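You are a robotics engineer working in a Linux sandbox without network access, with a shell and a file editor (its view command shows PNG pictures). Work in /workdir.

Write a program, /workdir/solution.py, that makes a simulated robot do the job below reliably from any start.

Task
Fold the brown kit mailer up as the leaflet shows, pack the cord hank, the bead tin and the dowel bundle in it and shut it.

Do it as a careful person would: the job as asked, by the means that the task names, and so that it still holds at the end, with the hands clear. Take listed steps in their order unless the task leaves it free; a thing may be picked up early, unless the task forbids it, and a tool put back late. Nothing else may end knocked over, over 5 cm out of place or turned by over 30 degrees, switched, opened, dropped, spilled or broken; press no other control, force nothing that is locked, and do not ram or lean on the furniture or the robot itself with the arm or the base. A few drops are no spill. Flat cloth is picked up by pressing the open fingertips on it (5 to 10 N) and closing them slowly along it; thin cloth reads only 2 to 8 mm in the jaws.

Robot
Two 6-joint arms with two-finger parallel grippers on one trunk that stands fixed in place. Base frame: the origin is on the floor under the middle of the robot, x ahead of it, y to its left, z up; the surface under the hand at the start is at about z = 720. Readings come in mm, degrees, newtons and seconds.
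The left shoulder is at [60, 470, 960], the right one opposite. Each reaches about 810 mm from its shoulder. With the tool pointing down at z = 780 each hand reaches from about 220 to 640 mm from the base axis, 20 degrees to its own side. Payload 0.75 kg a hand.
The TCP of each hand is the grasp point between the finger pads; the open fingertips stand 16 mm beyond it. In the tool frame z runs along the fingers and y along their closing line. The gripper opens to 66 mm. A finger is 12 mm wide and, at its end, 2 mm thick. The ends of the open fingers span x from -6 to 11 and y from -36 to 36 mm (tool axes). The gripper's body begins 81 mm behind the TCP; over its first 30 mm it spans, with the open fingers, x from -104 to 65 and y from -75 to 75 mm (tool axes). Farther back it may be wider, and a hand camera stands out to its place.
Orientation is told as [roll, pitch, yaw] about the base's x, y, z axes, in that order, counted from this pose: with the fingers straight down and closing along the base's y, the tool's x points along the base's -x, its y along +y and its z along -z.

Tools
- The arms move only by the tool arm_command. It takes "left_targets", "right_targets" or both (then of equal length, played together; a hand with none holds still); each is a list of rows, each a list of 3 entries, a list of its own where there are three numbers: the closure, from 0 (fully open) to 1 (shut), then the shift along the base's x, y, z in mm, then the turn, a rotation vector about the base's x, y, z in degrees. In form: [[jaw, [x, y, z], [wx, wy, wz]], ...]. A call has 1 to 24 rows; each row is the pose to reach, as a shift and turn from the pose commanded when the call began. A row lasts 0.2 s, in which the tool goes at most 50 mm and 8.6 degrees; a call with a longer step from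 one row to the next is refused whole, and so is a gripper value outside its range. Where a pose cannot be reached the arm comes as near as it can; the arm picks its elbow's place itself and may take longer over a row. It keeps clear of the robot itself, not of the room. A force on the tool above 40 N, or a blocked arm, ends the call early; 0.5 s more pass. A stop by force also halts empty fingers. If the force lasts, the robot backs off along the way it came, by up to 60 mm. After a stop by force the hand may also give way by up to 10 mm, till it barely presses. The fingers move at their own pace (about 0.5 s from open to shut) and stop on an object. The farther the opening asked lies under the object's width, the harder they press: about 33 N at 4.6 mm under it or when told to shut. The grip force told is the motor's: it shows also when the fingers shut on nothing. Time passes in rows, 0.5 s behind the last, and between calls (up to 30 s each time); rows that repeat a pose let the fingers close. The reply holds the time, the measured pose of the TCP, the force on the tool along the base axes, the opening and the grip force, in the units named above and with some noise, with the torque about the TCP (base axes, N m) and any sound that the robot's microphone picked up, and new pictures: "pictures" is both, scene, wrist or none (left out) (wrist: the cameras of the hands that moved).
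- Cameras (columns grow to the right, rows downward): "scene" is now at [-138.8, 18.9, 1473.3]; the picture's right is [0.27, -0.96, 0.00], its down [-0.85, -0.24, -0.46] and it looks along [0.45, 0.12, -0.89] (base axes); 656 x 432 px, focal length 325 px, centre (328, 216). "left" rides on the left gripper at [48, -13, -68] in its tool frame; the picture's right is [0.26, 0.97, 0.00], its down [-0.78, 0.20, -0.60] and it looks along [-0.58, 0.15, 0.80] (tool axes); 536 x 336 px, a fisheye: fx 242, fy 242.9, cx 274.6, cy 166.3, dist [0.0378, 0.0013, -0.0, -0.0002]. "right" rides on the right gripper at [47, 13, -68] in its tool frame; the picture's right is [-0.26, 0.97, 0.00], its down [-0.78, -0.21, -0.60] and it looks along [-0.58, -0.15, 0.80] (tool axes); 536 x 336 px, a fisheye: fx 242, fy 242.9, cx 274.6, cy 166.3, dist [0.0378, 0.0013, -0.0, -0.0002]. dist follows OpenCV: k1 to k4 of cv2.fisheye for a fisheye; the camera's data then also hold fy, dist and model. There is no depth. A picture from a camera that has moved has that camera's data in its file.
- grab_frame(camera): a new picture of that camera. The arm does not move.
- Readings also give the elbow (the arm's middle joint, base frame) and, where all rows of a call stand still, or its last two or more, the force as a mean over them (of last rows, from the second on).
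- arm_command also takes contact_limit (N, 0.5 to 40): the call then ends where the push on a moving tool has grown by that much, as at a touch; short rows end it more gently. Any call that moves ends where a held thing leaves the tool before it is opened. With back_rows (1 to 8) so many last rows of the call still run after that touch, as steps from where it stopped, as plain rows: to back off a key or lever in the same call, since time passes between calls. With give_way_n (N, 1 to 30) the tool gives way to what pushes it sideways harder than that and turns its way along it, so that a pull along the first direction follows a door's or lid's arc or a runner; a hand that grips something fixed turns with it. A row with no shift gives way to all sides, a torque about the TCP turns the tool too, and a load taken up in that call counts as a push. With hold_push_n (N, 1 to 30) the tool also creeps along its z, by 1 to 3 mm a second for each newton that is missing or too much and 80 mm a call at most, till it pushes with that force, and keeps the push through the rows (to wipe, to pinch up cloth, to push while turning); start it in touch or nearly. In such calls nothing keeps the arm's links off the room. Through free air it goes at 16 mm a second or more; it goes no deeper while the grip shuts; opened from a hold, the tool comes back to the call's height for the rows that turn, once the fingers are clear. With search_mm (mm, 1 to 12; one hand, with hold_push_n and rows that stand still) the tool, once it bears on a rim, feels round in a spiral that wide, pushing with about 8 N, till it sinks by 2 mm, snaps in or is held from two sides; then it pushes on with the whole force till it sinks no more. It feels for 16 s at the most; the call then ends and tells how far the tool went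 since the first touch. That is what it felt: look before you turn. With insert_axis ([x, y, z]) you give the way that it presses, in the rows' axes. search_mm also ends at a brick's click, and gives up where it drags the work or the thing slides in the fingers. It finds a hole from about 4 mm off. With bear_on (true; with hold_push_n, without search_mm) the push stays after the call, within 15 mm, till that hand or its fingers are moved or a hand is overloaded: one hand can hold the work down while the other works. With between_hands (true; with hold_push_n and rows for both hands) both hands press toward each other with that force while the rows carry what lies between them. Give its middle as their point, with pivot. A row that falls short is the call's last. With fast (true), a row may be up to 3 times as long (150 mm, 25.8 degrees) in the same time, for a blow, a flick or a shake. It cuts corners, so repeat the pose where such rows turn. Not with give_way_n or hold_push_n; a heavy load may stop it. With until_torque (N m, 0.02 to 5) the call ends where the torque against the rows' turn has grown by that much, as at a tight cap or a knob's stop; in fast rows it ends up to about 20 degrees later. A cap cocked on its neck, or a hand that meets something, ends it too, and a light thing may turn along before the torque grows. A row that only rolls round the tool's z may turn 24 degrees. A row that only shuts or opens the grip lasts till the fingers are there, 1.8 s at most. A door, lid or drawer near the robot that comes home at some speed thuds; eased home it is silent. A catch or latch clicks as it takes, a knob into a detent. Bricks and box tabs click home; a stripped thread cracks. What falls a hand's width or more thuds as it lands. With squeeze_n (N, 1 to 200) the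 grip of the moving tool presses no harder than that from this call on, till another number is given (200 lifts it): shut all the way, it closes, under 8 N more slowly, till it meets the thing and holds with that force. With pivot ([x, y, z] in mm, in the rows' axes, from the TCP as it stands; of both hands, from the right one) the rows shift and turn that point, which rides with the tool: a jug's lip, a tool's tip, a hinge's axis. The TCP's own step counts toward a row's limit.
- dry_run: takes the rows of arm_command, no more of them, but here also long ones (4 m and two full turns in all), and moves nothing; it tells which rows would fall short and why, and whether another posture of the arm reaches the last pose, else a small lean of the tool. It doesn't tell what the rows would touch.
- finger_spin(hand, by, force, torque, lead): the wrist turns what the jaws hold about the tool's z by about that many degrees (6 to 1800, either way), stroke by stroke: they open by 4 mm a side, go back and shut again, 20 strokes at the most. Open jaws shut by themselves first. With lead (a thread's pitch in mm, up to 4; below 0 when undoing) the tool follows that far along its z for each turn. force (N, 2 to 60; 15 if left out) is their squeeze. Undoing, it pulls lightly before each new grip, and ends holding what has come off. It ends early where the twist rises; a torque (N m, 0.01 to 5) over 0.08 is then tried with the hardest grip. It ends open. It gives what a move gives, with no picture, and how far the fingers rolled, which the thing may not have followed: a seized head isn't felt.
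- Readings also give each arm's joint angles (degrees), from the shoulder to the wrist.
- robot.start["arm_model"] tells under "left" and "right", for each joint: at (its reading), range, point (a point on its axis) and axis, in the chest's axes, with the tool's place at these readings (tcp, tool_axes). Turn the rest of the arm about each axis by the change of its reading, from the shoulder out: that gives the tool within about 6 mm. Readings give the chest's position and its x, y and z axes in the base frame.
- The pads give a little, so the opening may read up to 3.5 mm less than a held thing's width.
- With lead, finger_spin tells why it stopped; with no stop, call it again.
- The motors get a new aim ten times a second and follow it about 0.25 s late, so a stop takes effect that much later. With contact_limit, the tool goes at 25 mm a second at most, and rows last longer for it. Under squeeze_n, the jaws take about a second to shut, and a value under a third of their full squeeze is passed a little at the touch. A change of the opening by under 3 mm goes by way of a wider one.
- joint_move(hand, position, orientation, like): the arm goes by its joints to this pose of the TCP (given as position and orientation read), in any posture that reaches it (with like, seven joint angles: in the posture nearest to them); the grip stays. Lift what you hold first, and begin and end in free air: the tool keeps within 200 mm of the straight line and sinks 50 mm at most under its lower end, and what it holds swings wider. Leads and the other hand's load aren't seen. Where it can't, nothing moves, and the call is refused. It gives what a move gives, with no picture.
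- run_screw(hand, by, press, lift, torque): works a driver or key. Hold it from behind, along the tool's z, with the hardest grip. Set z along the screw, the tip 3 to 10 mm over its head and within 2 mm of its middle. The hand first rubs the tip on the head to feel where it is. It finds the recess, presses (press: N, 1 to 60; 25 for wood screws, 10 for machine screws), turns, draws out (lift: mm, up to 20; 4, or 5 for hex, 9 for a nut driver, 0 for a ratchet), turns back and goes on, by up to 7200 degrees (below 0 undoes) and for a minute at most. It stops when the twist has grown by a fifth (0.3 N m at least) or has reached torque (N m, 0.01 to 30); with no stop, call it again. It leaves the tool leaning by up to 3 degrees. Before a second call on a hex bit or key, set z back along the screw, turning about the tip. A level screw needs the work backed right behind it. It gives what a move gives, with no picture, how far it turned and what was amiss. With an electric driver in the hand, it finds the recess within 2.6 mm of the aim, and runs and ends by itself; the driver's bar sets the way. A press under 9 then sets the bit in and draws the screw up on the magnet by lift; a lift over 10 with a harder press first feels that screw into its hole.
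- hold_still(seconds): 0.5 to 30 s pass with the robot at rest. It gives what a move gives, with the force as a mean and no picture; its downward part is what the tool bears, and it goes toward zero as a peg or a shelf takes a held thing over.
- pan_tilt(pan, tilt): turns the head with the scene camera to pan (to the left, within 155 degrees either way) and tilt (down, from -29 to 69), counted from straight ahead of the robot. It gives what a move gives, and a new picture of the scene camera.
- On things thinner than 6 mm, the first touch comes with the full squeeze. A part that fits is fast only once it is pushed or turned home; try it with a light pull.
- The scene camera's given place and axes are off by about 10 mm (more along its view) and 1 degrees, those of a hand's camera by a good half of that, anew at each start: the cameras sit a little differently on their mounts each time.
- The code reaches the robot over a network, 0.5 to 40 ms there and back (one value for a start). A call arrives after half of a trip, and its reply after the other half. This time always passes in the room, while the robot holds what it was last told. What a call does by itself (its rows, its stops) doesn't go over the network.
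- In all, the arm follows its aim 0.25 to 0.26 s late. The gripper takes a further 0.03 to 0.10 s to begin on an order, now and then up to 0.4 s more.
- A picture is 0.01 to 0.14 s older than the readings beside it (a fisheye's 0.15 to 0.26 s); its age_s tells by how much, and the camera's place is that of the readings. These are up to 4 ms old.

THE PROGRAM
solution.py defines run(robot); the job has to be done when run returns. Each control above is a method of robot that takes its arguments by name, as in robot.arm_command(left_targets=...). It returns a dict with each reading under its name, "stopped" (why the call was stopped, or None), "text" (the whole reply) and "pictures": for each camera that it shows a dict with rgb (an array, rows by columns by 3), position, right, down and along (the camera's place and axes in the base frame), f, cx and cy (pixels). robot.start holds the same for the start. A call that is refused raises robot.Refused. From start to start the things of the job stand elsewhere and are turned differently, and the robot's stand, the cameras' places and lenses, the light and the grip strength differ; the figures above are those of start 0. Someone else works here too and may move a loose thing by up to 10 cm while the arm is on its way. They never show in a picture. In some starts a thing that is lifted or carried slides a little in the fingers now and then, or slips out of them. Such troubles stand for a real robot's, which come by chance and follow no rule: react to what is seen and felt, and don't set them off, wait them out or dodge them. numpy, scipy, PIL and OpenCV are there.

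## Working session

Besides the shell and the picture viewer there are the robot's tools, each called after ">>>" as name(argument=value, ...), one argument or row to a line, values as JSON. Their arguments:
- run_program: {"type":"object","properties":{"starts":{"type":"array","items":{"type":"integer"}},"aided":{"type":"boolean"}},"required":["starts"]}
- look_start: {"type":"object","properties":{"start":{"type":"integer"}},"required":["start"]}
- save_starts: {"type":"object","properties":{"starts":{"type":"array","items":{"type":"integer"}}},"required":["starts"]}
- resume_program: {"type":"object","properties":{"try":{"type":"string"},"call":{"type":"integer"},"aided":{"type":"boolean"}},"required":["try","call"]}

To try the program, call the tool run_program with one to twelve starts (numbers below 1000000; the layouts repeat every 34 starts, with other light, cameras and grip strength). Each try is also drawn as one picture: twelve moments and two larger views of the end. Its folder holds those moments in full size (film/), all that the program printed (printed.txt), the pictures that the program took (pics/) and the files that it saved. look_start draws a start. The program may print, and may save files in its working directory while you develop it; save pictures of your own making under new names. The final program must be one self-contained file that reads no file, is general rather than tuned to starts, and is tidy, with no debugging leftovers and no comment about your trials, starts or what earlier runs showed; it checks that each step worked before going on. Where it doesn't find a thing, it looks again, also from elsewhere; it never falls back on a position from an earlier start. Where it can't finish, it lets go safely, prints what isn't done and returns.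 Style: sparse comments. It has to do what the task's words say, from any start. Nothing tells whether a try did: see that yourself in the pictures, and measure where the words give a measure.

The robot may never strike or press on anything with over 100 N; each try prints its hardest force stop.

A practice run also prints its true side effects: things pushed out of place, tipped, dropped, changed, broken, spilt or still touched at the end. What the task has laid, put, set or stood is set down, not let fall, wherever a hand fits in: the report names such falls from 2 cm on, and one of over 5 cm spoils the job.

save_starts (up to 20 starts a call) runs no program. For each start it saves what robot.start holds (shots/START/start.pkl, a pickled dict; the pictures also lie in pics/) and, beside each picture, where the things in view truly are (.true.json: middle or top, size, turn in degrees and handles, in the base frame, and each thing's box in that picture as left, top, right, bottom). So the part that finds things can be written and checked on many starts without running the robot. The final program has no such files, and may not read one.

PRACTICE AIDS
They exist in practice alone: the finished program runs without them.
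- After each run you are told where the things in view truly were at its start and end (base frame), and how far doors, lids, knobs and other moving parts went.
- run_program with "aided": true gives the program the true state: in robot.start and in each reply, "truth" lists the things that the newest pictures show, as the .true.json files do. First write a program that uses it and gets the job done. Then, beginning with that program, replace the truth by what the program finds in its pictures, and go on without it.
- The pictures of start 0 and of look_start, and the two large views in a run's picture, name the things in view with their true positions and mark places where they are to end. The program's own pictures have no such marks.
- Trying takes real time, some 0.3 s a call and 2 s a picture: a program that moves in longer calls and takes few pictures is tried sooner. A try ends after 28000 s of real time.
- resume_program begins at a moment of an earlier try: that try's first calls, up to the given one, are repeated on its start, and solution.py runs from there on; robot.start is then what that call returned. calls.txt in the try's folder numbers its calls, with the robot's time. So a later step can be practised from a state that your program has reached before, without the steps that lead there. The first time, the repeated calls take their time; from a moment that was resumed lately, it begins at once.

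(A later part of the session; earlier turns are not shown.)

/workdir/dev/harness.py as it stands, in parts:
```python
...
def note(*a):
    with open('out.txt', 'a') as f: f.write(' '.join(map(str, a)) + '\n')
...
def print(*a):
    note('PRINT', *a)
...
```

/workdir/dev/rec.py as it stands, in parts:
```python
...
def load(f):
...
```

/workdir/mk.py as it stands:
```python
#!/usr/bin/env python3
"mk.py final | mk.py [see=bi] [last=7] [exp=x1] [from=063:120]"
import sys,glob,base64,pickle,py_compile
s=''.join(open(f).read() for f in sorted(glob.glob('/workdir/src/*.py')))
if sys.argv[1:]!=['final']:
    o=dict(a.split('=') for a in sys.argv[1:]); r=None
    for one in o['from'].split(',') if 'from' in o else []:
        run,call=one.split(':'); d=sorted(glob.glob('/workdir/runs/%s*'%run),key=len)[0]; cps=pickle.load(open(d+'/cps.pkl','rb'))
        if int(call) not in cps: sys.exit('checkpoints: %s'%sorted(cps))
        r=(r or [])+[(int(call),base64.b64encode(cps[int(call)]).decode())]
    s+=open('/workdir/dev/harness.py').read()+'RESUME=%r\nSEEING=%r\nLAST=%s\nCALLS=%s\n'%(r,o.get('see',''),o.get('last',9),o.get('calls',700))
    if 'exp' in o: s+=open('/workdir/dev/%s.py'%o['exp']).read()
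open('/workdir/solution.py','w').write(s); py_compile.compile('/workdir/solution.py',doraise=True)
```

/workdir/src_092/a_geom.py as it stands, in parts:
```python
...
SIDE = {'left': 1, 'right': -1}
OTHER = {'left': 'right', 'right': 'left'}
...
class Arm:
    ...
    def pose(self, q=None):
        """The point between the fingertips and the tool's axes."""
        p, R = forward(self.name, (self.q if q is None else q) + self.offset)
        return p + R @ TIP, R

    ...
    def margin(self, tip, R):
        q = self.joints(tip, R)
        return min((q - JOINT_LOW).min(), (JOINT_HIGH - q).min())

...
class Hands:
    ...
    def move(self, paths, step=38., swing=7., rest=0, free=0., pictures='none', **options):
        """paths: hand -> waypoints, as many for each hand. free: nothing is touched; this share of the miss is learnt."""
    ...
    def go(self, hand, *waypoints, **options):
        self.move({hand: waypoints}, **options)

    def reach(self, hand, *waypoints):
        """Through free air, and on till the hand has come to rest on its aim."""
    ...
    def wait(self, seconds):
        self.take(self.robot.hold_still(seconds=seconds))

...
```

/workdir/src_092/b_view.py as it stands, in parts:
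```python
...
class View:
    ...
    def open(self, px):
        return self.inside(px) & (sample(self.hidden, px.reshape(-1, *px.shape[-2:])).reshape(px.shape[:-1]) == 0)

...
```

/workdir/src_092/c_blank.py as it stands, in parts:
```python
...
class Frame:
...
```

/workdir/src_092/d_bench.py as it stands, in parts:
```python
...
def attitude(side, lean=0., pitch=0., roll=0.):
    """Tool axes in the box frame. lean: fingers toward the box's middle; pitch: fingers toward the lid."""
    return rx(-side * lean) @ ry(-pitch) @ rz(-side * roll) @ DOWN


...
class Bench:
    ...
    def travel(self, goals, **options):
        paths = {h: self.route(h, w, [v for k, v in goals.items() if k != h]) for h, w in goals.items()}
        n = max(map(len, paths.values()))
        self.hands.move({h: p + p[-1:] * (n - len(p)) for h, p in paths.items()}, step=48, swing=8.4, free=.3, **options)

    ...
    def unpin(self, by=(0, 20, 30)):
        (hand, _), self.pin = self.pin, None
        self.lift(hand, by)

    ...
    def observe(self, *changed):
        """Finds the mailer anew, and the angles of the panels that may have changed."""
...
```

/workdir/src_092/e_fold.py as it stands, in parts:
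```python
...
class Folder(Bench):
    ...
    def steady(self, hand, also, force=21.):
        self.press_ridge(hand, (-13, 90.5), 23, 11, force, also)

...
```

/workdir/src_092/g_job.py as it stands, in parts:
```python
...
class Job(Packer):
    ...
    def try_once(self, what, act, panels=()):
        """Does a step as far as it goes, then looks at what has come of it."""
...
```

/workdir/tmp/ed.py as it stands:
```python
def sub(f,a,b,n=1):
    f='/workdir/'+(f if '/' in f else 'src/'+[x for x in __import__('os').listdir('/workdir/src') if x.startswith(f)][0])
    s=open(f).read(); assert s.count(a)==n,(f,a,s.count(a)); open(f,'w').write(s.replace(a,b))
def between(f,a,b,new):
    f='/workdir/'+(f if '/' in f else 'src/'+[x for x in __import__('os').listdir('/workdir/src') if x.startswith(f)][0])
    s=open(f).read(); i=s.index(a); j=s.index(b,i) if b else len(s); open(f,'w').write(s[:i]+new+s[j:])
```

```bash
cd /workdir && python3 dev/lg.py 095_start2057 466 482 'B|Lid|Tk|F'; python3 dev/lg.py 095_start2045 522 533 'B|Lid|Tk|F'; for d in runs/095_*; do echo $d; grep -E 'PRINT' $d/out.txt; sed -n '/== shut/,$p' $d/out.txt; done; python3 -c "
import pickle
for s in (2057,2045,2048,2047): print(s,sorted(pickle.load(open('runs/095_start%d/cps.pkl'%s,'rb')))[-12:])"
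```

```text
466 shut:1592 L(78 84 165.8)e(-0 -2 1)f(15 -6 -8)g66 box 386 1 721 0/0 B=84 F=84 Lid=-1 Tk=64
467 shut:1593 L(61 55 155.1)e(-1 0 -3)f(1 -1 3)g66 box 386 1 721 0/0 F=84 Lid=-1 Tk=64
468 shut:1594 L(47 57 153.7)e(2 2 5)f(10 -6 -2)g42 box 386 1 721 0/0 F=84 Lid=8 Tk=88
469 shut:1596 L(16 55 141.8)e(3 0 6)f(8 -4 -3)g40 box 386 1 721 0/0 F=84 Lid=21 Tk=104
470 shut:1596 L(-6 54 127.7)e(1 -1 6)f(7 -4 0)g41 box 386 1 721 0/0 Lid=37 Tk=103
471 shut:1596 L(-19 53 112.5)e(-1 -2 5)f(5 -3 -0)g41 box 386 1 721 0/0 Lid=50 Tk=103
472 shut:1596 L(-31 53 92.5)e(-6 -2 -1)f(-0 -1 6)g41 box 386 1 721 0/0 Tk=98
473 unpin:1053 R(-13 -117 88.0)e(0 3 0)f(6 7 -5)g0 box 387 2 721 0/0 Tk=96
474 shut:1596 L(-29 57 76.9)e(2 2 1)f(0 1 8)g40 box 395 4 721 -1/0 Tk=94
475 shut:1599 L(-47 57 66.2)e(-0 2 -6)f(-4 3 6)g56 box 392 5 721 0/0 F=84 Tk=87
476 shut:1600 L(-51 54 61.3)e(1 -1 -0)f(-4 3 14)g64 box 392 5 721 0/0 F=84 Tk=84
477 shut:1601 L(-56 55 60.9)e(-0 0 -0)f(4 -3 7)g64 box 392 5 721 0/0 F=84 Tk=84
478 shut:1602 L(-58 56 61.0)e(-2 1 -0)f(2 -2 9)g64 R(-14 -119 90.2)e(-1 2 2)f(3 4 -4)g0 box 392 5 721 0/0 F=84 Tk=84
479 shut:1604 L(-45 56 86.3)e(-0 1 -6)f(-1 1 -7)g64 box 392 5 721 0/0 F=84
480 travel:1011 L(-81 125 160.1)e(-6 -18 -17)f(7 -5 -3)g64 R(-38 -130 120.8)e(37 13 -56)f(6 7 -5)g66 box 392 5 721 0/0 Lid=95
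481 travel:1011 L(-76 145 172.0)e(-1 2 -5)f(6 -5 -3)g64 R(-74 -143 177.3)e(1 -0 0)f(6 6 -4)g66 box 392 5 721 0/0 Lid=95
482 look_down:1076 B=87 F=84 Lid=95 Tk=84
522 shut:1596 L(-21 52 111.1)e(-3 -3 4)f(3 -2 -0)g40 box 401 12 721 2/0 Lid=45 Tk=108
523 shut:1596 L(-31 52 93.4)e(-5 -3 -0)f(-1 -2 7)g41 box 401 12 721 2/0 Tk=106
524 unpin:1053 R(-15 -119 88.9)e(-2 1 1)f(7 6 -5)g0 box 402 13 721 2/0 Lid=59 Tk=105
525 shut:1596 L(-30 56 76.6)e(1 1 0)f(0 -1 7)g41 box 408 17 721 2/0 Lid=70 Tk=104
526 shut:1599 L(-43 58 68.8)e(3 3 -3)f(-4 3 7)g56 box 408 17 721 2/0 F=84 Tk=93
527 shut:1600 L(-49 56 61.4)e(3 1 0)f(-5 3 11)g64 box 408 17 721 2/0 F=84 Tk=88
528 shut:1601 L(-55 56 61.2)e(1 1 -0)f(4 -2 6)g64 box 408 17 721 2/0 F=84 Tk=88
529 shut:1602 L(-56 57 60.7)e(-0 2 -1)f(1 -1 8)g64 R(-16 -121 90.9)e(-3 -1 3)f(3 3 -4)g0 box 408 17 721 2/0 F=84 Tk=88
530 shut:1604 L(-43 57 89.7)e(1 2 -3)f(-1 -0 -6)g64 box 408 17 721 2/0 Lid=91
531 travel:1011 L(-79 126 161.2)e(-4 -17 -16)f(7 -5 -3)g64 R(-38 -133 121.4)e(37 10 -56)f(6 6 -3)g66 box 408 17 721 2/0 Lid=91
532 travel:1011 L(-73 145 174.2)e(2 2 -3)f(8 -5 -3)g64 R(-76 -143 177.1)e(-1 -0 0)f(7 6 -2)g66 box 408 17 721 2/0 Lid=91
533 look_down:1076 B=91 F=84 Lid=91 Tk=88
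runs/095_start2045
== shut the lid  call 511 clock 1219 real 1532
533 seen [408.  16.   2.]  s0.97 Lid=95(91) Tk=82(88)
== END call 533 clock 1277 real 1584
runs/095_start2047
PRINT slide the mailer into place: stopped in row 4 (right hand): the force on the tool passed its limit at 40 N (the readings are from after the stop); the commanded pose is now the measured one
== shut the lid  call 477 clock 1145 real 1476
501 seen [419. -15.   1.]  s0.96 Lid=89(91) Tk=88(88)
508 seen [419. -15.   1.]  s0.97 Lid=89(91) Tk=88(88)
== END call 508 clock 1241 real 1558
runs/095_start2048
== shut the lid  call 456 clock 1132 real 1461
478 seen [402.  -9.  -2.]  s0.97 Lid=97(91) Tk=81(88)
== END call 478 clock 1191 real 1511
runs/095_start2057
PRINT slide the mailer into place: stopped in row 4 (left hand): the force on the tool passed its limit at 40 N (the readings are from after the stop); the commanded pose is now the measured one
== shut the lid  call 460 clock 1197 real 1550
482 seen [398.  11.   0.]  s0.93 Lid=100(95) Tk=77(84)
== END call 482 clock 1261 real 1609
2057 [309, 328, 339, 357, 372, 388, 404, 420, 433, 447, 460, 482]
2045 [364, 374, 389, 405, 424, 437, 452, 466, 480, 496, 511, 533]
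2048 [310, 331, 341, 356, 372, 387, 402, 416, 429, 443, 456, 478]
2047 [347, 357, 372, 386, 403, 418, 432, 446, 462, 477, 501, 508]
```

```bash
cd /workdir && sed -n 96,103p src/e_fold.py; sed -n 338,358p src/e_fold.py; cat tmp/ed.py; sed -n '/^class Hands/,$p' src/a_geom.py
```

```text
    def behind_lid(self, hand, b, y=75., gap=3., radius=102., force=0.):
        """One finger behind the lid; the other, in front of it, ends in the notch between wing and ear."""
        lean, roll = (np.interp(b, (0, 30, 60, 90, 110, 130, 145, 157), values) for values in
                      ((57, 57, 51, 45, 45, 35, 23, 15), (-180, -145, -114, -90, -50, -20, -5, -5)))
        normal = vec(sin(b), 0, -cos(b))
        return self.pose(hand, vec(54 + radius * cos(b), y, radius * sin(b)) + gap * normal, lean, 0, roll, 60,
                         -force * normal, normal + 1e-3 * OUT)

         self.crease_side if outer + bend > 8 else self.pry_side)(hand)

    def press_ridge(self, hand, at, lean, pitch, force, also=None):
        """Sets the breadth of the shut fingertips across a side wall's ridge."""
        def above(z, down=0.):
            return self.pose(hand, (*at, z), lean, pitch, -90, push=(0, -down * lean / 150, -down))

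        self.travel({hand: above(95), **({OTHER[hand]: also} if also else {})})
        self.hands.reach(hand, above(72))
        self.hands.go(hand, above(63), above(63, 7), step=3, rest=1)
        self.pin = hand, self.hands[hand].pose()[0]
        if not 56 < self.tip(hand)[2] < 72:
            raise Trouble("the %s hand missed the side wall's ridge" % hand)
        self.hands.go(hand, above(63, force), rest=3)

    def seat_side(self, hand):
        self.press_ridge(hand, (0, 87), 3, 16, 26)
        self.hands.wait(10)
        self.unpin((0, 0, 30))

    def steady(self, hand, also, force=21.):
def sub(f,a,b,n=1):
    f='/workdir/'+(f if '/' in f else 'src/'+[x for x in __import__('os').listdir('/workdir/src') if x.startswith(f)][0])
    s=open(f).read(); assert s.count(a)==n,(f,a,s.count(a)); open(f,'w').write(s.replace(a,b))
def between(f,a,b,new):
    f='/workdir/'+(f if '/' in f else 'src/'+[x for x in __import__('os').listdir('/workdir/src') if x.startswith(f)][0])
    s=open(f).read(); i=s.index(a); j=s.index(b,i) if b else len(s); open(f,'w').write(s[:i]+new+s[j:])
class Hands:
    def __init__(self, robot):
        self.robot, self.reply, self.heard, self.carrying = robot, robot.start, '', None
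        self.arms = {h: Arm(h, robot.start) for h in SIDE}

    def __getitem__(self, hand):
        return self.arms[hand]

    def take(self, reply):
        self.reply = reply
        self.heard += ' '.join(line for line in reply['text'].split('\n') if line.startswith('heard'))
        for arm in self.arms.values():
            arm.take(reply)
        return reply

    def move(self, paths, step=38., swing=7., rest=0, free=0., pictures='none', **options):
        """paths: hand -> waypoints, as many for each hand. free: nothing is touched; this share of the miss is learnt."""
        arms = [self[h] for h in paths]
        dense = subdivide([a.here() for a in arms], zip(*paths.values()), step, swing)
        dense += [dense[-1]] * rest
        for i, arm in enumerate(arms):
            if min(arm.margin(*points[i][:2]) for points in dense) < min(0, arm.margin(*arm.here()[:2]) - 1):
                raise OutOfReach("a place is out of the %s hand's reach" % arm.name)
        rows = [[Way(*a.command(a.joints(w.p, w.R), w.push), w.jaw) for a, w in zip(arms, points)] for points in dense]
        self.send(arms, subdivide([Way(*a.sent, a.jaw) for a in arms], rows, 49.5, 8.5), pictures, options)
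        for arm in arms if free else ():
            arm.drift = arm.drift + free * np.clip(arm.miss(), -5, 5)

    def send(self, arms, rows, pictures, options):
        while rows:
            size = int(np.ceil(len(rows) / np.ceil(len(rows) / 24)))
            part = list(zip(*rows[:size]))
            targets = {a.name + '_targets': [[float(np.clip(1 - jaw / 66, 0, 1)), (p - a.sent[0]).tolist(),
                                              turn_of(R @ a.sent[1].T).tolist()] for p, R, jaw, _ in mine]
                       for a, mine in zip(arms, part)}
            reply = self.take(self.robot.arm_command(**targets, pictures='none' if rows[size:] else pictures, **options))
            for arm, mine in zip(arms, part):
                arm.sent, arm.jaw = mine[-1][:2], mine[-1][2]
            stop = reply['stopped'] or ''
            if 'left the tool' in stop and not self.carrying:
                # A flap slid off the fingers. The stop has eased both hands, so both take up their aims again.
                idle = [a for a in self.arms.values() if a not in arms]
                rows = rows[int(re.search(r'row (\d+)', stop)[1]):] or rows[-1:]
                rows, arms = [row + [Way(*a.sent, a.jaw) for a in idle] for row in rows], arms + idle
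                for arm in arms:
                    arm.sent = arm.at_ease()
                rows = subdivide([Way(*a.sent, w.jaw) for a, w in zip(arms, rows[0])], rows, 49.5, 8.5)
            elif stop or 'out of reach' in reply['text']:
                for arm in self.arms.values() if stop else arms:
                    arm.start_afresh()
                raise Trouble(stop or 'an arm fell short')
            else:
                rows = rows[size:]

    def go(self, hand, *waypoints, **options):
        self.move({hand: waypoints}, **options)

    def reach(self, hand, *waypoints):
        """Through free air, and on till the hand has come to rest on its aim."""
        self.go(hand, *waypoints, step=25, free=.7)
        arm = self[hand]
        for _ in range(2):
            if np.linalg.norm(arm.miss()) > 2.5:
                arm.strained = arm.joints(arm.pose()[0], arm.here().R)
                self.go(hand, arm.here(), free=.4)

    def wait(self, seconds):
        self.take(self.robot.hold_still(seconds=seconds))

    def look(self, camera):
        return View(self.robot.grab_frame(camera=camera)['pictures'][camera], self.arms.get(camera))
```

```bash
cd /workdir && cat >> src/e_fold.py <<'E'

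    def square_lid(self, hand):
        """Pushes the back wall forward, so that the lid closes up to the front wall."""
        def behind(x, z, force=0.):
            return self.pose(hand, (x, 30, z), 30, 0, -90, push=(-force, 0, 0))

        self.steady(OTHER[hand], behind(74, 105), 16)
        self.hands.reach(hand, behind(74, 50))
        self.hands.go(hand, behind(57, 50), behind(57, 50, 3), step=5, rest=4)
        self.hands.go(hand, behind(74, 50), behind(74, 105), step=20)
        self.unpin((0, 30, 25))
E
cat > dev/x22.py <<'E'
def main(J):
    for h in SIDE:
        for x in (380,400,420,440):
            for y in (-30,0,30):
                box=Frame(x,y,0); R=attitude(SIDE[h],30,0,-90)
                note(h,x,y,[round(J.hands[h].margin(box(74,30*SIDE[h],z),R)) for z in (50,105)])
    J.try_once('square', lambda: J.square_lid('left'), ('lid','tuck','back'))
E
./mk.py exp=x22 from=095_start2057:482,095_start2045:533,095_start2048:478
```

```text
(no output)
```

>>> resume_program(
  try="095_start2057",
  call=482,
  aided=true,
)

```text
start 2057: the program ran to its end; ended at 1280 s after 10 calls; force stops 1, the hardest at 40 N; side effects: none; picture: runs/096_start2057/film.png
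truly, at the start (base frame, mm): brown kit mailer middle [271.0, 4.0, 721.0], turned -67.0 degrees; cord hank middle [519.0, 240.0, 730.0], turned 97.0 degrees; brown kit mailer inside top [274.0, 5.0, 723.0], turned -67.0 degrees; bead tin middle [332.0, 283.0, 730.0], turned 139.0 degrees; dowel bundle middle [396.0, -259.0, 728.0], turned 68.0 degrees; brown kit mailer right outer wall middle [319.0, -109.0, 721.0], turned to -0.0 degrees (shut 90.0, open 0.0); brown kit mailer right wall top middle [332.0, -139.0, 721.0], turned to 0.0 degrees (shut 90.0, open 0.0); brown kit mailer right back ear middle [390.0, -69.0, 721.0], turned to 0.0 degrees (shut 90.0, open 0.0); brown kit mailer right inner wall middle [344.0, -168.0, 721.0], turned to 0.0 degrees (shut 90.0, open 0.0); brown kit mailer right front ear middle [240.0, -133.0, 721.0], turned to -0.0 degrees (shut 90.0, open 0.0); brown kit mailer left lid wing middle [382.0, 164.0, 721.0], turned to 0.0 degrees (shut 90.0, open 0.0); brown kit mailer back wall middle [347.0, 36.0, 721.0], turned to -0.0 degrees (shut 90.0, open 0.0); yellow cord peg middle [327.0, 367.0, 730.0], turned -90.0 degrees; brown kit mailer right lid wing middle [463.0, -26.0, 721.0], turned to 0.0 degrees (shut 90.0, open 0.0); brown kit mailer left back ear middle [301.0, 140.0, 721.0], turned to 0.0 degrees (shut 90.0, open 0.0); brown kit mailer front wall middle [195.0, -29.0, 721.0], turned to 0.0 degrees (shut 90.0, open 0.0)
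truly, at the end (base frame, mm): brown kit mailer left wall top middle [389.0, 96.0, 780.0], turned to 90.2 degrees (shut 90.0, open 0.0); brown kit mailer right wall top middle [392.0, -85.0, 780.0], turned to 89.5 degrees (shut 90.0, open 0.0); brown kit mailer left front ear middle [355.0, 95.0, 751.0], turned to 89.4 degrees (shut 90.0, open 0.0); brown kit mailer right front ear middle [359.0, -85.0, 751.0], turned to 89.4 degrees (shut 90.0, open 0.0); brown kit mailer left outer wall middle [389.0, 99.0, 751.0], turned to 89.5 degrees (shut 90.0, open 0.0); brown kit mailer left lid wing middle [392.0, 87.0, 756.0], turned to 91.5 degrees (shut 90.0, open 0.0); brown kit mailer left inner wall middle [389.0, 92.0, 751.0], turned to 89.1 degrees (shut 90.0, open 0.0); brown kit mailer right outer wall middle [393.0, -88.0, 751.0], turned to 89.5 degrees (shut 90.0, open 0.0); brown kit mailer right lid wing middle [396.0, -75.0, 756.0], turned to 93.0 degrees (shut 90.0, open 0.0); brown kit mailer right inner wall middle [392.0, -81.0, 751.0], turned to 89.8 degrees (shut 90.0, open 0.0); brown kit mailer lid middle [394.0, 6.0, 777.0], turned to 94.0 degrees (shut 90.0, open 0.0); brown kit mailer front wall middle [334.0, 4.0, 750.0], turned to 84.0 degrees (shut 90.0, open 0.0); brown kit mailer tuck flap middle [341.0, 4.0, 750.0], turned to 85.0 degrees (shut 90.0, open 0.0); brown kit mailer back wall middle [445.0, 7.0, 751.0], turned to 88.3 degrees (shut 90.0, open 0.0); yellow cord peg middle [327.0, 367.0, 730.0], turned -90.0 degrees; yellow swag cord middle [239.0, 435.0, 724.0]
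truly, parts that move: brown kit mailer right outer wall turns from 90 (shut) to 0 (open) degrees: -0 at the start, -0.3 to 91.2 on the way, 89.5 at the end; brown kit mailer right wall top turns from 90 (shut) to 0 (open) degrees: 0 at the start, -1 to 91.5 on the way, 89.5 at the end; brown kit mailer right back ear turns from 90 (shut) to 0 (open) degrees: 0 at the start, -18.8 to 143 on the way, 89.4 at the end; brown kit mailer right inner wall turns from 90 (shut) to 0 (open) degrees: 0 at the start, 0 to 105.2 on the way, 89.8 at the end; brown kit mailer right front ear turns from 90 (shut) to 0 (open) degrees: -0 at the start, -12.2 to 154.8 on the way, 89.4 at the end; brown kit mailer left lid wing turns from 90 (shut) to 0 (open) degrees: 0 at the start, -0.7 to 154.3 on the way, 91.5 at the end; brown kit mailer back wall turns from 90 (shut) to 0 (open) degrees: -0 at the start, -0 to 100.5 on the way, 88.3 at the end; brown kit mailer right lid wing turns from 90 (shut) to 0 (open) degrees: 0 at the start, -20 to 156.9 on the way, 93 at the end
```

```bash
cd /workdir && cat runs/096_*/out.txt | paste - - - | cut -c1-150; python3 dev/lg.py 096_start2057 483 495 'B|Lid|Tk|F'
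```

```text
left 380 -30 [19, 24]	left 380 0 [22, 28]	left 380 30 [26, 31]
left 400 -30 [16, 21]	left 400 0 [20, 25]	left 400 30 [23, 29]
left 420 -30 [12, 17]	left 420 0 [16, 22]	left 420 30 [20, 25]
left 440 -30 [8, 12]	left 440 0 [13, 18]	left 440 30 [17, 22]
right 380 -30 [26, 32]	right 380 0 [23, 29]	right 380 30 [19, 25]
right 400 -30 [23, 29]	right 400 0 [20, 26]	right 400 30 [16, 21]
right 420 -30 [20, 26]	right 420 0 [17, 22]	right 420 30 [13, 18]
right 440 -30 [17, 22]	right 440 0 [13, 18]	right 440 30 [8, 13]
492 seen [397.  12.   1.]  s0.93 B=87(88) Lid=99(94) Tk=78(85)		
483 travel:1011 L(75 31 101.1)e(1 1 -4)f(-11 9 2)g0 R(-14 -89 94.3)e(-1 1 -1)f(-5 -6 2)g0 box 392 5 721 0/0 B=87 Lid=95
484 press_ridge:1491 R(-14 -89 71.1)e(-1 1 -1)f(2 1 4)g0 box 392 5 721 0/0 B=87 Lid=95
485 press_ridge:1492 R(-15 -90 63.4)e(-2 0 0)f(3 2 10)g0 box 392 5 721 0/0 B=87 Lid=95 Tk=84
486 press_ridge:1496 R(-15 -90 63.1)e(-2 0 0)f(4 2 20)g0 box 392 5 721 0/0 B=87 Lid=95 Tk=84
487 square_lid:1622 L(73 32 49.3)e(-1 2 -1)f(0 0 4)g0 box 392 5 721 0/0 B=87 Lid=95
488 square_lid:1623 L(63 32 50.0)e(6 2 0)f(13 -5 -0)g0 box 391 5 721 1/0 B=88 Lid=94
489 square_lid:1624 L(75 30 103.0)e(1 -0 -2)f(-1 0 -5)g0 box 391 6 721 1/0 B=88 Lid=94 Tk=85
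490 unpin:1053 R(-11 -121 89.7)e(2 -0 2)f(6 7 -6)g0 box 391 6 721 1/0 B=88 Lid=94
491 travel:1011 L(-73 143 175.2)e(2 -0 -2)f(7 -5 -2)g66 R(-75 -143 177.6)e(-0 0 1)f(7 7 -3)g66 B=88 F=84 Lid=94 Tk=85
492 look_down:1076 B=88 F=84 Lid=94 Tk=85
```

```bash
cd /workdir && python3 - <<'E'
exec(open('/workdir/tmp/ed.py').read())
between('e_f','    def square_lid',None,'''    def square_lid(self):
        """Presses front and back wall toward each other, so that the lid closes up to the front wall."""
        def beside(x, z, force=0.):
            return {h: self.pose(h, (x * SIDE[h], 0, z), 32, 0, -90, push=(-force * SIDE[h], 0, 0)) for h in SIDE}

        def go(*steps, **options):
            self.hands.move({h: [step[h] for step in steps] for h in SIDE}, **options)

        self.travel(beside(78, 105))
        go(beside(78, 48), step=25, free=.7)
        go(beside(58, 48), beside(58, 48, 4), step=5)
        self.hands.wait(10)
        go(beside(76, 48), beside(78, 105), step=15)
''')
E
cat > dev/x22.py <<'E'
def main(J):
    J.try_once('square', J.square_lid, ('lid','tuck','back'))
    J.hands.wait(30); J.observe('lid','tuck','back')
E
./mk.py exp=x22 from=095_start2057:482,095_start2045:533,095_start2048:478
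```

```text
(no output)
```

>>> resume_program(
  try="095_start2057",
  call=482,
  aided=true,
)

```text
start 2057: the program ran to its end; ended at 1321 s after 10 calls; force stops 0; side effects: none; picture: runs/097_start2057/film.png
truly, at the start (base frame, mm): brown kit mailer middle [271.0, 4.0, 721.0], turned -67.0 degrees; cord hank middle [519.0, 240.0, 730.0], turned 97.0 degrees; brown kit mailer inside top [274.0, 5.0, 723.0], turned -67.0 degrees; bead tin middle [332.0, 283.0, 730.0], turned 139.0 degrees; dowel bundle middle [396.0, -259.0, 728.0], turned 68.0 degrees; brown kit mailer right outer wall middle [319.0, -109.0, 721.0], turned to -0.0 degrees (shut 90.0, open 0.0); brown kit mailer right wall top middle [332.0, -139.0, 721.0], turned to 0.0 degrees (shut 90.0, open 0.0); brown kit mailer right back ear middle [390.0, -69.0, 721.0], turned to 0.0 degrees (shut 90.0, open 0.0); brown kit mailer right inner wall middle [344.0, -168.0, 721.0], turned to 0.0 degrees (shut 90.0, open 0.0); brown kit mailer right front ear middle [240.0, -133.0, 721.0], turned to -0.0 degrees (shut 90.0, open 0.0); brown kit mailer left lid wing middle [382.0, 164.0, 721.0], turned to 0.0 degrees (shut 90.0, open 0.0); brown kit mailer back wall middle [347.0, 36.0, 721.0], turned to -0.0 degrees (shut 90.0, open 0.0); yellow cord peg middle [327.0, 367.0, 730.0], turned -90.0 degrees; brown kit mailer right lid wing middle [463.0, -26.0, 721.0], turned to 0.0 degrees (shut 90.0, open 0.0); brown kit mailer left back ear middle [301.0, 140.0, 721.0], turned to 0.0 degrees (shut 90.0, open 0.0); brown kit mailer front wall middle [195.0, -29.0, 721.0], turned to 0.0 degrees (shut 90.0, open 0.0)
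truly, at the end (base frame, mm): brown kit mailer right wall top middle [400.0, -82.0, 780.0], turned to 89.4 degrees (shut 90.0, open 0.0); brown kit mailer left wall top middle [390.0, 98.0, 780.0], turned to 90.1 degrees (shut 90.0, open 0.0); brown kit mailer right outer wall middle [400.0, -86.0, 751.0], turned to 89.5 degrees (shut 90.0, open 0.0); brown kit mailer right lid wing middle [401.0, -73.0, 756.0], turned to 93.0 degrees (shut 90.0, open 0.0); brown kit mailer right inner wall middle [399.0, -79.0, 751.0], turned to 89.9 degrees (shut 90.0, open 0.0); brown kit mailer left outer wall middle [389.0, 101.0, 751.0], turned to 89.5 degrees (shut 90.0, open 0.0); brown kit mailer left lid wing middle [393.0, 89.0, 756.0], turned to 91.5 degrees (shut 90.0, open 0.0); brown kit mailer left inner wall middle [390.0, 94.0, 751.0], turned to 89.2 degrees (shut 90.0, open 0.0); brown kit mailer lid middle [397.0, 8.0, 777.0], turned to 93.1 degrees (shut 90.0, open 0.0); brown kit mailer front wall middle [341.0, 5.0, 750.0], turned to 91.2 degrees (shut 90.0, open 0.0); brown kit mailer back wall middle [449.0, 11.0, 751.0], turned to 89.4 degrees (shut 90.0, open 0.0); yellow cord peg middle [327.0, 367.0, 730.0], turned -90.0 degrees; yellow swag cord middle [239.0, 435.0, 724.0]; green cord peg middle [492.0, 418.0, 730.0], turned -90.0 degrees; green swag cord middle [422.0, 460.0, 725.0]; yellow cord peg middle [327.0, 503.0, 730.0], turned -90.0 degrees
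truly, parts that move: brown kit mailer right outer wall turns from 90 (shut) to 0 (open) degrees: -0 at the start, -0 to 89.5 on the way, 89.5 at the end; brown kit mailer right wall top turns from 90 (shut) to 0 (open) degrees: 0 at the start, 0 to 89.5 on the way, 89.4 at the end; brown kit mailer right back ear turns from 90 (shut) to 0 (open) degrees: 0 at the start, 0 to 0 on the way, 0 at the end; brown kit mailer right inner wall turns from 90 (shut) to 0 (open) degrees: 0 at the start, 0 to 89.9 on the way, 89.9 at the end; brown kit mailer right front ear turns from 90 (shut) to 0 (open) degrees: -0 at the start, -0 to 89.5 on the way, 89.5 at the end; brown kit mailer left lid wing turns from 90 (shut) to 0 (open) degrees: 0 at the start, 0 to 91.5 on the way, 91.5 at the end; brown kit mailer back wall turns from 90 (shut) to 0 (open) degrees: -0 at the start, -0 to 89.4 on the way, 89.4 at the end; brown kit mailer right lid wing turns from 90 (shut) to 0 (open) degrees: 0 at the start, 0 to 93.1 on the way, 93 at the end
```

```bash
cd /workdir && cat runs/097_*/out.txt | cut -c1-150; python3 dev/lg.py 097_start2057 483 499 'B|Lid|Tk|F'
```

```text
489 seen [401.  14.   3.] err [1.  6.4 2.7] s0.94 B=88(89) Lid=98(93) Tk=80(86)
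492 seen [401.  14.   3.] err [1.2 6.3 2.8] s0.95 B=88(89) Lid=98(93) Tk=80(86)
483 travel:1011 L(79 1 101.0)e(1 1 -4)f(-5 5 2)g0 R(-79 1 103.0)e(-1 1 -2)f(-5 -7 3)g0 B=87 F=84 Lid=95 Tk=84
484 square_lid:1625 L(77 0 42.5)e(-1 0 -6)f(-5 3 4)g0 R(-80 -1 49.3)e(-2 -1 1)f(0 0 3)g0 B=87 F=84 Lid=95 Tk=84
485 square_lid:1626 L(66 4 49.9)e(8 4 2)f(12 -4 0)g0 R(-61 2 50.1)e(-3 2 2)f(-12 -6 1)g0 B=89 F=91 Lid=93 Tk=86
486 square_lid:1627 L(66 5 49.7)e(8 5 2)f(9 -1 -0)g0 R(-60 3 50.6)e(-2 3 3)f(-11 -6 1)g0 B=89 F=91 Lid=93 Tk=86
487 square_lid:1628 L(77 0 104.0)e(-1 0 -1)f(0 -2 -6)g0 R(-77 0 104.2)e(1 0 -1)f(0 0 -6)g0 B=89 F=91 Lid=93 Tk=86
488 travel:1011 L(-73 144 179.4)e(2 1 2)f(8 -5 -2)g66 R(-74 -142 176.1)e(1 1 -1)f(7 7 -3)g66 B=89 F=91 Lid=93 Tk=86
489 look_down:1076 B=89 F=91 Lid=93
490 main:2087 L(-70 146 181.0)e(1 2 4)f(3 -3 -2)g66 R(-84 -142 178.3)e(0 -0 1)f(3 3 -2)g66 B=89 F=91 Lid=93
491 travel:1011 L(-75 145 179.1)e(-0 2 2)f(7 -6 -2)g66 R(-74 -143 176.2)e(1 0 -1)f(-8 -5 -1)g66 B=89 F=91 Lid=93
492 look_down:1076 B=89 F=91 Lid=93
```

```bash
cd /workdir && python3 - <<'E'
exec(open('/workdir/tmp/ed.py').read())
sub('e_f',"go(beside(58, 48), beside(58, 48, 4), step=5)","go(beside(59, 48), beside(59, 48, 3), step=5)")
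E
./mk.py exp=x22 from=095_start2057:482,095_start2045:533,095_start2048:478,095_start2047:508
```

```text
(no output)
```

>>> resume_program(
  try="095_start2045",
  call=533,
  aided=true,
)

```text
start 2045: the program ran to its end; ended at 1339 s after 10 calls; force stops 0; side effects: none; picture: runs/098_start2045/film.png
truly, at the start (base frame, mm): brown kit mailer middle [306.0, 39.0, 721.0], turned -92.0 degrees; cord hank middle [303.0, 325.0, 730.0], turned 0.0 degrees; brown kit mailer inside top [310.0, 39.0, 723.0], turned -92.0 degrees; bead tin middle [531.0, 259.0, 730.0], turned -143.0 degrees; dowel bundle middle [461.0, -281.0, 728.0], turned -86.0 degrees; brown kit mailer right outer wall middle [301.0, -83.0, 721.0], turned to -0.0 degrees (shut 90.0, open 0.0); brown kit mailer right wall top middle [299.0, -116.0, 721.0], turned to 0.0 degrees (shut 90.0, open 0.0); brown kit mailer right front ear middle [219.0, -71.0, 721.0], turned to -0.0 degrees (shut 90.0, open 0.0); brown kit mailer right inner wall middle [298.0, -147.0, 721.0], turned to 0.0 degrees (shut 90.0, open 0.0); brown kit mailer right back ear middle [383.0, -78.0, 721.0], turned to 0.0 degrees (shut 90.0, open 0.0); brown kit mailer front wall middle [223.0, 43.0, 721.0], turned to 0.0 degrees (shut 90.0, open 0.0); brown kit mailer back wall middle [389.0, 36.0, 721.0], turned to -0.0 degrees (shut 90.0, open 0.0); brown kit mailer right lid wing middle [466.0, -71.0, 721.0], turned to 0.0 degrees (shut 90.0, open 0.0); brown kit mailer lid middle [470.0, 32.0, 721.0], turned to -0.0 degrees (shut 90.0, open 0.0); yellow cord peg middle [377.0, 417.0, 730.0], turned -90.0 degrees; brown kit mailer left outer wall middle [311.0, 161.0, 721.0], turned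 to -0.0 degrees (shut 90.0, open 0.0)
truly, at the end (base frame, mm): brown kit mailer right wall top middle [420.0, -70.0, 780.0], turned to 88.4 degrees (shut 90.0, open 0.0); brown kit mailer left wall top middle [406.0, 110.0, 780.0], turned to 87.6 degrees (shut 90.0, open 0.0); brown kit mailer right lid wing middle [420.0, -61.0, 756.0], turned to 91.2 degrees (shut 90.0, open 0.0); brown kit mailer right outer wall middle [420.0, -73.0, 751.0], turned to 89.5 degrees (shut 90.0, open 0.0); brown kit mailer left outer wall middle [406.0, 113.0, 751.0], turned to 89.5 degrees (shut 90.0, open 0.0); brown kit mailer left lid wing middle [408.0, 101.0, 756.0], turned to 93.2 degrees (shut 90.0, open 0.0); brown kit mailer right inner wall middle [420.0, -66.0, 751.0], turned to 90.9 degrees (shut 90.0, open 0.0); brown kit mailer left inner wall middle [407.0, 106.0, 751.0], turned to 91.7 degrees (shut 90.0, open 0.0); brown kit mailer lid middle [413.0, 20.0, 777.0], turned to 91.2 degrees (shut 90.0, open 0.0); brown kit mailer front wall middle [359.0, 16.0, 750.0], turned to 89.1 degrees (shut 90.0, open 0.0); brown kit mailer back wall middle [466.0, 24.0, 751.0], turned to 91.3 degrees (shut 90.0, open 0.0); yellow cord peg middle [377.0, 417.0, 730.0], turned -90.0 degrees; yellow swag cord middle [289.0, 485.0, 724.0]; green cord peg middle [542.0, 468.0, 730.0], turned -90.0 degrees; green swag cord middle [472.0, 510.0, 725.0]; yellow cord peg middle [377.0, 553.0, 730.0], turned -90.0 degrees
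truly, parts that move: brown kit mailer right outer wall turns from 90 (shut) to 0 (open) degrees: -0 at the start, -0.5 to 91.3 on the way, 89.5 at the end; brown kit mailer right wall top turns from 90 (shut) to 0 (open) degrees: 0 at the start, -0.9 to 93.9 on the way, 88.4 at the end; brown kit mailer right front ear turns from 90 (shut) to 0 (open) degrees: -0 at the start, -11.4 to 155.6 on the way, 89.5 at the end; brown kit mailer right inner wall turns from 90 (shut) to 0 (open) degrees: 0 at the start, -0.1 to 109.5 on the way, 90.9 at the end; brown kit mailer right back ear turns from 90 (shut) to 0 (open) degrees: 0 at the start, -20.4 to 144.2 on the way, 89.5 at the end; brown kit mailer front wall turns from 90 (shut) to 0 (open) degrees: 0 at the start, 0 to 141 on the way, 89.1 at the end; brown kit mailer back wall turns from 90 (shut) to 0 (open) degrees: -0 at the start, -0 to 99.5 on the way, 91.3 at the end; brown kit mailer right lid wing turns from 90 (shut) to 0 (open) degrees: 0 at the start, -21.7 to 153.8 on the way, 91.2 at the end
```

>>> resume_program(
  try="095_start2048",
  call=478,
  aided=true,
)

```text
start 2048: the program ran to its end; ended at 1252 s after 10 calls; force stops 0; side effects: none; picture: runs/099_start2048/film.png
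truly, at the start (base frame, mm): brown kit mailer middle [310.0, -10.0, 721.0], turned -99.0 degrees; cord hank middle [454.0, 370.0, 730.0], turned -153.0 degrees; brown kit mailer inside top [314.0, -11.0, 723.0], turned -99.0 degrees; bead tin middle [410.0, 267.0, 730.0], turned 68.0 degrees; dowel bundle middle [435.0, -277.0, 728.0], turned 140.0 degrees; brown kit mailer right outer wall middle [292.0, -132.0, 721.0], turned to -0.0 degrees (shut 90.0, open 0.0); brown kit mailer front wall middle [228.0, 2.0, 721.0], turned to 0.0 degrees (shut 90.0, open 0.0); brown kit mailer right front ear middle [212.0, -111.0, 721.0], turned to -0.0 degrees (shut 90.0, open 0.0); brown kit mailer right wall top middle [287.0, -164.0, 721.0], turned to 0.0 degrees (shut 90.0, open 0.0); brown kit mailer back wall middle [392.0, -23.0, 721.0], turned to -0.0 degrees (shut 90.0, open 0.0); brown kit mailer right back ear middle [374.0, -135.0, 721.0], turned to 0.0 degrees (shut 90.0, open 0.0); brown kit mailer right inner wall middle [282.0, -195.0, 721.0], turned to 0.0 degrees (shut 90.0, open 0.0); brown kit mailer left outer wall middle [328.0, 111.0, 721.0], turned to -0.0 degrees (shut 90.0, open 0.0); brown kit mailer left front ear middle [246.0, 114.0, 721.0], turned to -0.0 degrees (shut 90.0, open 0.0); brown kit mailer lid middle [472.0, -35.0, 721.0], turned to -0.0 degrees (shut 90.0, open 0.0); brown kit mailer right lid wing middle [458.0, -137.0, 721.0], turned to 0.0 degrees (shut 90.0, open 0.0)
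truly, at the end (base frame, mm): brown kit mailer right wall top middle [410.0, -94.0, 780.0], turned to 87.5 degrees (shut 90.0, open 0.0); brown kit mailer left wall top middle [409.0, 86.0, 780.0], turned to 90.4 degrees (shut 90.0, open 0.0); brown kit mailer right lid wing middle [411.0, -86.0, 756.0], turned to 91.6 degrees (shut 90.0, open 0.0); brown kit mailer right outer wall middle [410.0, -98.0, 751.0], turned to 89.5 degrees (shut 90.0, open 0.0); brown kit mailer left lid wing middle [410.0, 78.0, 756.0], turned to 88.9 degrees (shut 90.0, open 0.0); brown kit mailer left outer wall middle [409.0, 89.0, 751.0], turned to 89.5 degrees (shut 90.0, open 0.0); brown kit mailer right inner wall middle [410.0, -91.0, 751.0], turned to 91.8 degrees (shut 90.0, open 0.0); brown kit mailer left inner wall middle [409.0, 82.0, 751.0], turned to 88.8 degrees (shut 90.0, open 0.0); brown kit mailer lid middle [410.0, -4.0, 777.0], turned to 91.1 degrees (shut 90.0, open 0.0); brown kit mailer front wall middle [355.0, -4.0, 750.0], turned to 89.1 degrees (shut 90.0, open 0.0); brown kit mailer tuck flap middle [358.0, -4.0, 749.0], turned to 88.4 degrees (shut 90.0, open 0.0); brown kit mailer back wall middle [463.0, -4.0, 751.0], turned to 91.3 degrees (shut 90.0, open 0.0); yellow cord peg middle [327.0, 417.0, 730.0], turned -90.0 degrees; green cord peg middle [492.0, 468.0, 730.0], turned -90.0 degrees; yellow swag cord middle [239.0, 485.0, 724.0]; mailer leaflet middle [709.0, 20.0, 838.0], turned -90.0 degrees
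truly, parts that move: brown kit mailer right outer wall turns from 90 (shut) to 0 (open) degrees: -0 at the start, -0.5 to 90.6 on the way, 89.5 at the end; brown kit mailer front wall turns from 90 (shut) to 0 (open) degrees: 0 at the start, 0 to 144 on the way, 89.1 at the end; brown kit mailer right front ear turns from 90 (shut) to 0 (open) degrees: -0 at the start, -18 to 153.6 on the way, 89.5 at the end; brown kit mailer right wall top turns from 90 (shut) to 0 (open) degrees: 0 at the start, -0.8 to 95.8 on the way, 87.5 at the end; brown kit mailer back wall turns from 90 (shut) to 0 (open) degrees: -0 at the start, -0.1 to 95.1 on the way, 91.3 at the end; brown kit mailer right back ear turns from 90 (shut) to 0 (open) degrees: 0 at the start, -19.8 to 140.9 on the way, 89.5 at the end; brown kit mailer right inner wall turns from 90 (shut) to 0 (open) degrees: 0 at the start, 0 to 109.6 on the way, 91.8 at the end; brown kit mailer left outer wall turns from 90 (shut) to 0 (open) degrees: -0 at the start, -0.9 to 90.6 on the way, 89.5 at the end
```

```bash
cd /workdir && cat runs/09[89]_*/out.txt | cut -c1-150; python3 dev/lg.py 098_start2045 483 599 'B|Lid|Tk|F'; python3 dev/lg.py 099_start2048 470 599 'B|Lid|Tk|F'
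```

```text
540 seen [413.  21.   4.]  s0.96 B=90(91) Lid=96(91) Tk=82(88)
543 seen [414.  21.   4.]  s0.95 B=90(91) Lid=97(91) Tk=82(88)
485 seen [407.  -9.  -0.]  s0.97 B=90(91) Lid=96(91) Tk=82(88)
488 seen [407.  -8.  -0.]  s0.97 B=90(91) Lid=97(91) Tk=81(88)
534 travel:1011 L(79 4 103.4)e(1 4 -2)f(-9 9 1)g0 R(-79 -1 105.2)e(-1 -1 0)f(-6 -7 2)g0 box 408 17 721 2/0 B=91 F=84 Lid=91 Tk=88
535 square_lid:1625 L(78 1 47.8)e(0 1 -0)f(2 -1 4)g0 R(-81 -1 46.5)e(-3 -1 -1)f(2 0 4)g0 box 408 17 721 2/0 B=91 F=84 Lid=91 Tk=88
536 square_lid:1626 L(67 4 47.2)e(8 4 -1)f(10 -5 -2)g0 R(-60 2 49.0)e(-1 2 1)f(-14 -9 2)g0 box 411 21 722 4/1 B=91 F=89 Lid=91 Tk=88
537 square_lid:1627 L(68 6 47.5)e(9 6 -0)f(11 -3 -2)g0 R(-59 3 49.2)e(-0 3 1)f(-12 -7 2)g0 box 412 22 722 4/1 B=91 F=89 Lid=91 Tk=88
538 square_lid:1628 L(81 1 105.0)e(3 1 -0)f(1 -0 -6)g0 R(-75 1 104.8)e(3 1 -0)f(1 -0 -7)g0 box 413 20 721 4/0 B=91 F=89 Lid=91 Tk=88
539 travel:1011 L(-75 144 174.9)e(-0 1 -2)f(8 -6 -2)g66 R(-74 -142 176.8)e(1 1 -0)f(8 6 -3)g66 B=91 F=89 Lid=91 Tk=88
540 look_down:1076 B=91 F=89 Lid=91
541 main:2087 L(-76 142 177.0)e(0 1 -0)f(2 -2 -2)g66 R(-86 -145 179.6)e(0 -0 3)f(4 3 -2)g66 B=91 F=89 Lid=91
542 travel:1011 L(-74 144 176.0)e(1 1 -1)f(7 -5 -3)g66 R(-73 -143 177.9)e(2 -0 1)f(-8 -3 0)g66 B=91 F=89 Lid=91
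543 look_down:1076 B=91 F=89 Lid=91
479 travel:1011 L(78 0 106.5)e(-0 0 2)f(-12 10 1)g0 R(-80 -1 102.3)e(-2 -1 -3)f(-4 -7 2)g0 box 404 -5 721 -2/0 B=91 F=85 Lid=91 Tk=88
480 square_lid:1625 L(76 1 47.5)e(-2 1 -1)f(-5 4 3)g0 R(-79 0 45.7)e(-1 0 -2)f(1 -0 4)g0 box 404 -5 721 -2/0 B=91 F=85 Lid=91 Tk=88
481 square_lid:1626 L(65 2 49.1)e(6 2 1)f(13 -6 -2)g0 R(-62 1 48.3)e(-3 1 0)f(-12 -7 1)g0 box 407 -3 722 0/0 B=91 F=89 Lid=91 Tk=88
482 square_lid:1627 L(66 4 49.2)e(7 4 1)f(11 -3 -2)g0 R(-60 1 48.6)e(-1 1 1)f(-6 -2 1)g0 box 409 -2 722 1/0 B=91 F=89 Lid=91 Tk=88
483 square_lid:1628 L(80 -2 104.5)e(2 -2 -0)f(1 -2 -6)g0 R(-79 0 103.2)e(-1 0 -2)f(-1 2 -6)g0 box 410 -4 721 0/0 B=91 F=89 Lid=91 Tk=88
484 travel:1011 L(-74 141 175.9)e(1 -2 -1)f(8 -6 -4)g66 R(-76 -142 176.2)e(-1 1 -1)f(7 5 -3)g66 B=91 F=89 Lid=91 Tk=88
485 look_down:1076 B=91 F=89 Lid=91 Tk=88
486 main:2087 L(-74 145 178.8)e(1 -0 2)f(3 -3 -2)g66 R(-87 -141 178.2)e(-2 -1 1)f(3 3 -2)g66 B=91 F=89 Lid=91 Tk=88
487 travel:1011 L(-75 142 177.2)e(0 -1 0)f(7 -4 -3)g66 R(-74 -142 176.3)e(1 1 -1)f(-6 -3 -1)g66 B=91 F=89 Lid=91 Tk=88
488 look_down:1076 B=91 F=89 Lid=91 Tk=88
```

```bash
cd /workdir && ls dev; cat dev/seq.py | head -50; sed -n '/^def find_shape/,$p' src/c_see.py; ls runs/098*/ runs/097*/
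```

```text
base.py
c.sh
dry.py
e1.py
e2.py
ends.py
ev.py
flatfit.py
hands.py
harness.py
held.py
lg.py
lib1.py
model.py
near.py
o.sh
ps.py
rec.py
replay.py
seq.py
x1.py
x10.py
x11.py
x12.py
x13.py
x14.py
x15.py
x16.py
x17.py
x18.py
x19.py
x2.py
x20.py
x21.py
x22.py
x23.py
x24.py
x25.py
x3.py
x30.py
x31.py
x4.py
x5.py
x6.py
x7.py
x8.py
x9.py
import pickle,glob,itertools,sys
for d in sorted(glob.glob('/workdir/runs/%s_start*'%sys.argv[1])):
    L=pickle.load(open(d+'/log.pkl','rb')); seq=[]; hand=''; clicks=[]
    for e in L:
        w=[x.split(':')[0] for x in e['where']]
        k=[x for x in w if x in('carry','drag','shut','press_lid','pack','park','fold_wing','crease_wing','fold_tuck','roll_over','latch','crease_side','pry_side','turn_ears','raise_front','lift_front','raise_back','lift_lid','observe')]
        if k: seq.append(k[-1] if 'observe' not in k else 'observe')
        if w[:1]==['shut']: hand=[h for h in e['tips'] if e['tips'][h][4]] or hand
        n=' '.join(e['ex']).count('click')
        if n: clicks.append('%s%d'%(w[0][:5],n))
    print(d[18:],' '.join({'carry':'CARRY','press_lid':'PRESS','latch':'LATCH'}.get(k,''.join(p[0] for p in k.split('_')) if '_' in k else k[:4]) for k,_ in itertools.groupby(seq) if k!='observe'),hand,clicks)
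def find_shape(views, box, guesses, changed):
    """guesses: sets of angles, the likeliest first. Looks farther afield while the outline fits badly."""
    def best_of(shapes, names, reluctance):
        return max(fits + [fit_shape(views, shape, names, guesses[0], reluctance) for shape in shapes], key=lambda fit: fit[0])

    fits = []
    fits = [best_of([slide_shape(views, Shape(box, angles), 24, 6.4, 4) for angles in guesses], changed, 1.5)]
    if fits[0][1].share < .72:
        fits = [best_of([slide_shape(views, slide_shape(views, Shape(box, angles), 130, 32, 10), 12, 4.8, 4) for angles in guesses], changed, 1.5)]
    if fits[0][1].share < .85:
        fits = [best_of([fits[0][1]], NAMES, 4)]
    return fits[0][1]
runs/097_start2057/:
box_489.pkl
box_492.pkl
calls.txt
cps.pkl
film
film.png
log.pkl
out.txt
pics
printed.txt
solution.py

runs/098_start2045/:
box_540.pkl
box_543.pkl
calls.txt
cps.pkl
film
film.png
log.pkl
out.txt
pics
printed.txt
solution.py
```

```bash
cd /workdir && cat dev/replay.py | head -60; cat dev/base.py | head -40
```

```text
"replay(run_dir) -> a robot that gives the logged replies"
exec(open('/workdir/dev/rec.py').read())
import json, os
from PIL import Image
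class Replay:
    class Refused(Exception): pass
    def __init__(s, d):
        s.d, s.log, s.n = d, pickle.load(open(d + '/log.pkl', 'rb')), 0
        s.files = {c: sorted(glob.glob(d + '/pics/*_%s.png' % c)) for c in ('left', 'right', 'scene')}
        s.start = s.reply(s.log[0], ['left', 'right', 'scene'])
        for h in SIDE:   # the seat of the cameras: from a later picture
            pass
    def picture(s, c):
        f = s.files[c].pop(0); j = json.load(open(f[:-3] + 'json')); j['rgb'] = np.array(Image.open(f).convert('RGB')); return j
    def reply(s, e, cams):
        r = dict(text='\n'.join(e['ex']), stopped=None, pictures={c: s.picture(c) for c in cams})
        for h in SIDE:
            if e['joints']:
                p, R = forward(h, e['joints'][h]['q'])
                r[h + '_position'], r[h + '_orientation'] = p, Rotation.from_matrix(R @ DOWN).as_euler('xyz', degrees=True)
                r[h + '_finger_gap'], r[h + '_contact_force'] = e['tips'][h][3] if e['tips'] else 66, (0, 0, 0)
        return r
    def __getattr__(s, k):
        def call(**kw):
            e = s.log[s.n]; s.n += 1
            assert e['k'] == k, (s.n, k, e['k'])
            cams = [kw['camera']] if k == 'grab_frame' else ['scene'] if k == 'pan_tilt' else [h for h in SIDE if h + '_targets' in kw] if kw.get('pictures') == 'wrist' else []
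            return s.reply(e, cams)
        return call
import numpy as np, cv2, pickle, time
from scipy.spatial.transform import Rotation as Rot
from scipy.optimize import least_squares
np.set_printoptions(precision=1,suppress=True,linewidth=170)
R0=np.diag([-1.,1,-1])
SIDE={'left':1,'right':-1}
def rpy(o): return Rot.from_euler('xyz',o,degrees=True).as_matrix()@R0
def torpy(R): return Rot.from_matrix(R@R0).as_euler('xyz',degrees=True)
def rv(w): return Rot.from_rotvec(w,degrees=True).as_matrix()
def vr(R): return Rot.from_matrix(R).as_rotvec(degrees=True)
def unit(v): v=np.asarray(v,float); return v/np.linalg.norm(v)
def Rz(a): return rv([0,0,a])
def Ry(a): return rv([0,a,0])
def Rx(a): return rv([a,0,0])
LO=np.array([-175,-104,2,-175,-105,-175.]); HI=np.array([175,70,178,175,126,175.])
def chain(h,q):
    s=SIDE[h]; o=np.array([60,470.*s,960]); pts=[o,o]
    R=Rz(-s*q[0]); ax=[np.array([0,0,-s*1.]),R[:,1]]
    R=R@Ry(q[1]); o=o+R@[60,0,300]; pts.append(o); ax.append(R[:,1])
    R=R@Ry(q[2]); o=o+R@[0,0,300]; pts+=[o,o,o]; ax.append(-s*R[:,2])
    R=R@Rz(-s*q[3]); ax.append(R[:,1])
    R=R@Ry(q[4]); ax.append(-s*R[:,2])
    R=R@Rz(-s*q[5])
    return o+200*R[:,2],R,np.array(pts),np.array(ax)
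def ik(h,p,R):
    s=SIDE[h]; w=p-200*R[:,2]-[60,470.*s,960]
    az=np.degrees(np.arctan2(w[1],w[0])); r=np.hypot(w[0],w[1]); d=np.hypot(r,w[2]); a=np.hypot(60,300)
    if d>a+300-1e-6: return None
    e=np.degrees(np.arctan2(r,w[2]))
    q1=e-np.degrees(np.arccos((a*a+d*d-9e4)/(2*a*d)))-11.31
    f=e+np.degrees(np.arccos((9e4+d*d-a*a)/(600*d)))
    M=(Rz(az)@Ry(f)).T@R
    q3=np.degrees(np.arctan2(M[1,2],M[0,2])); q4=np.degrees(np.arccos(np.clip(M[2,2],-1,1))); q5=np.degrees(np.arctan2(M[2,1],-M[2,0]))
    return np.array([-s*az,q1,f-q1,-s*q3,q4,-s*q5])
def margin(h,p,R):
    q=ik(h,p,R)
    return -99 if q is None else min((q-LO).min(),(HI-q).min())
def joints(r,h): return np.delete(np.array(r[h+'_joint angles'],float),2)
def jac(h,q):
    p,R,pts,ax=chain(h,q)
```

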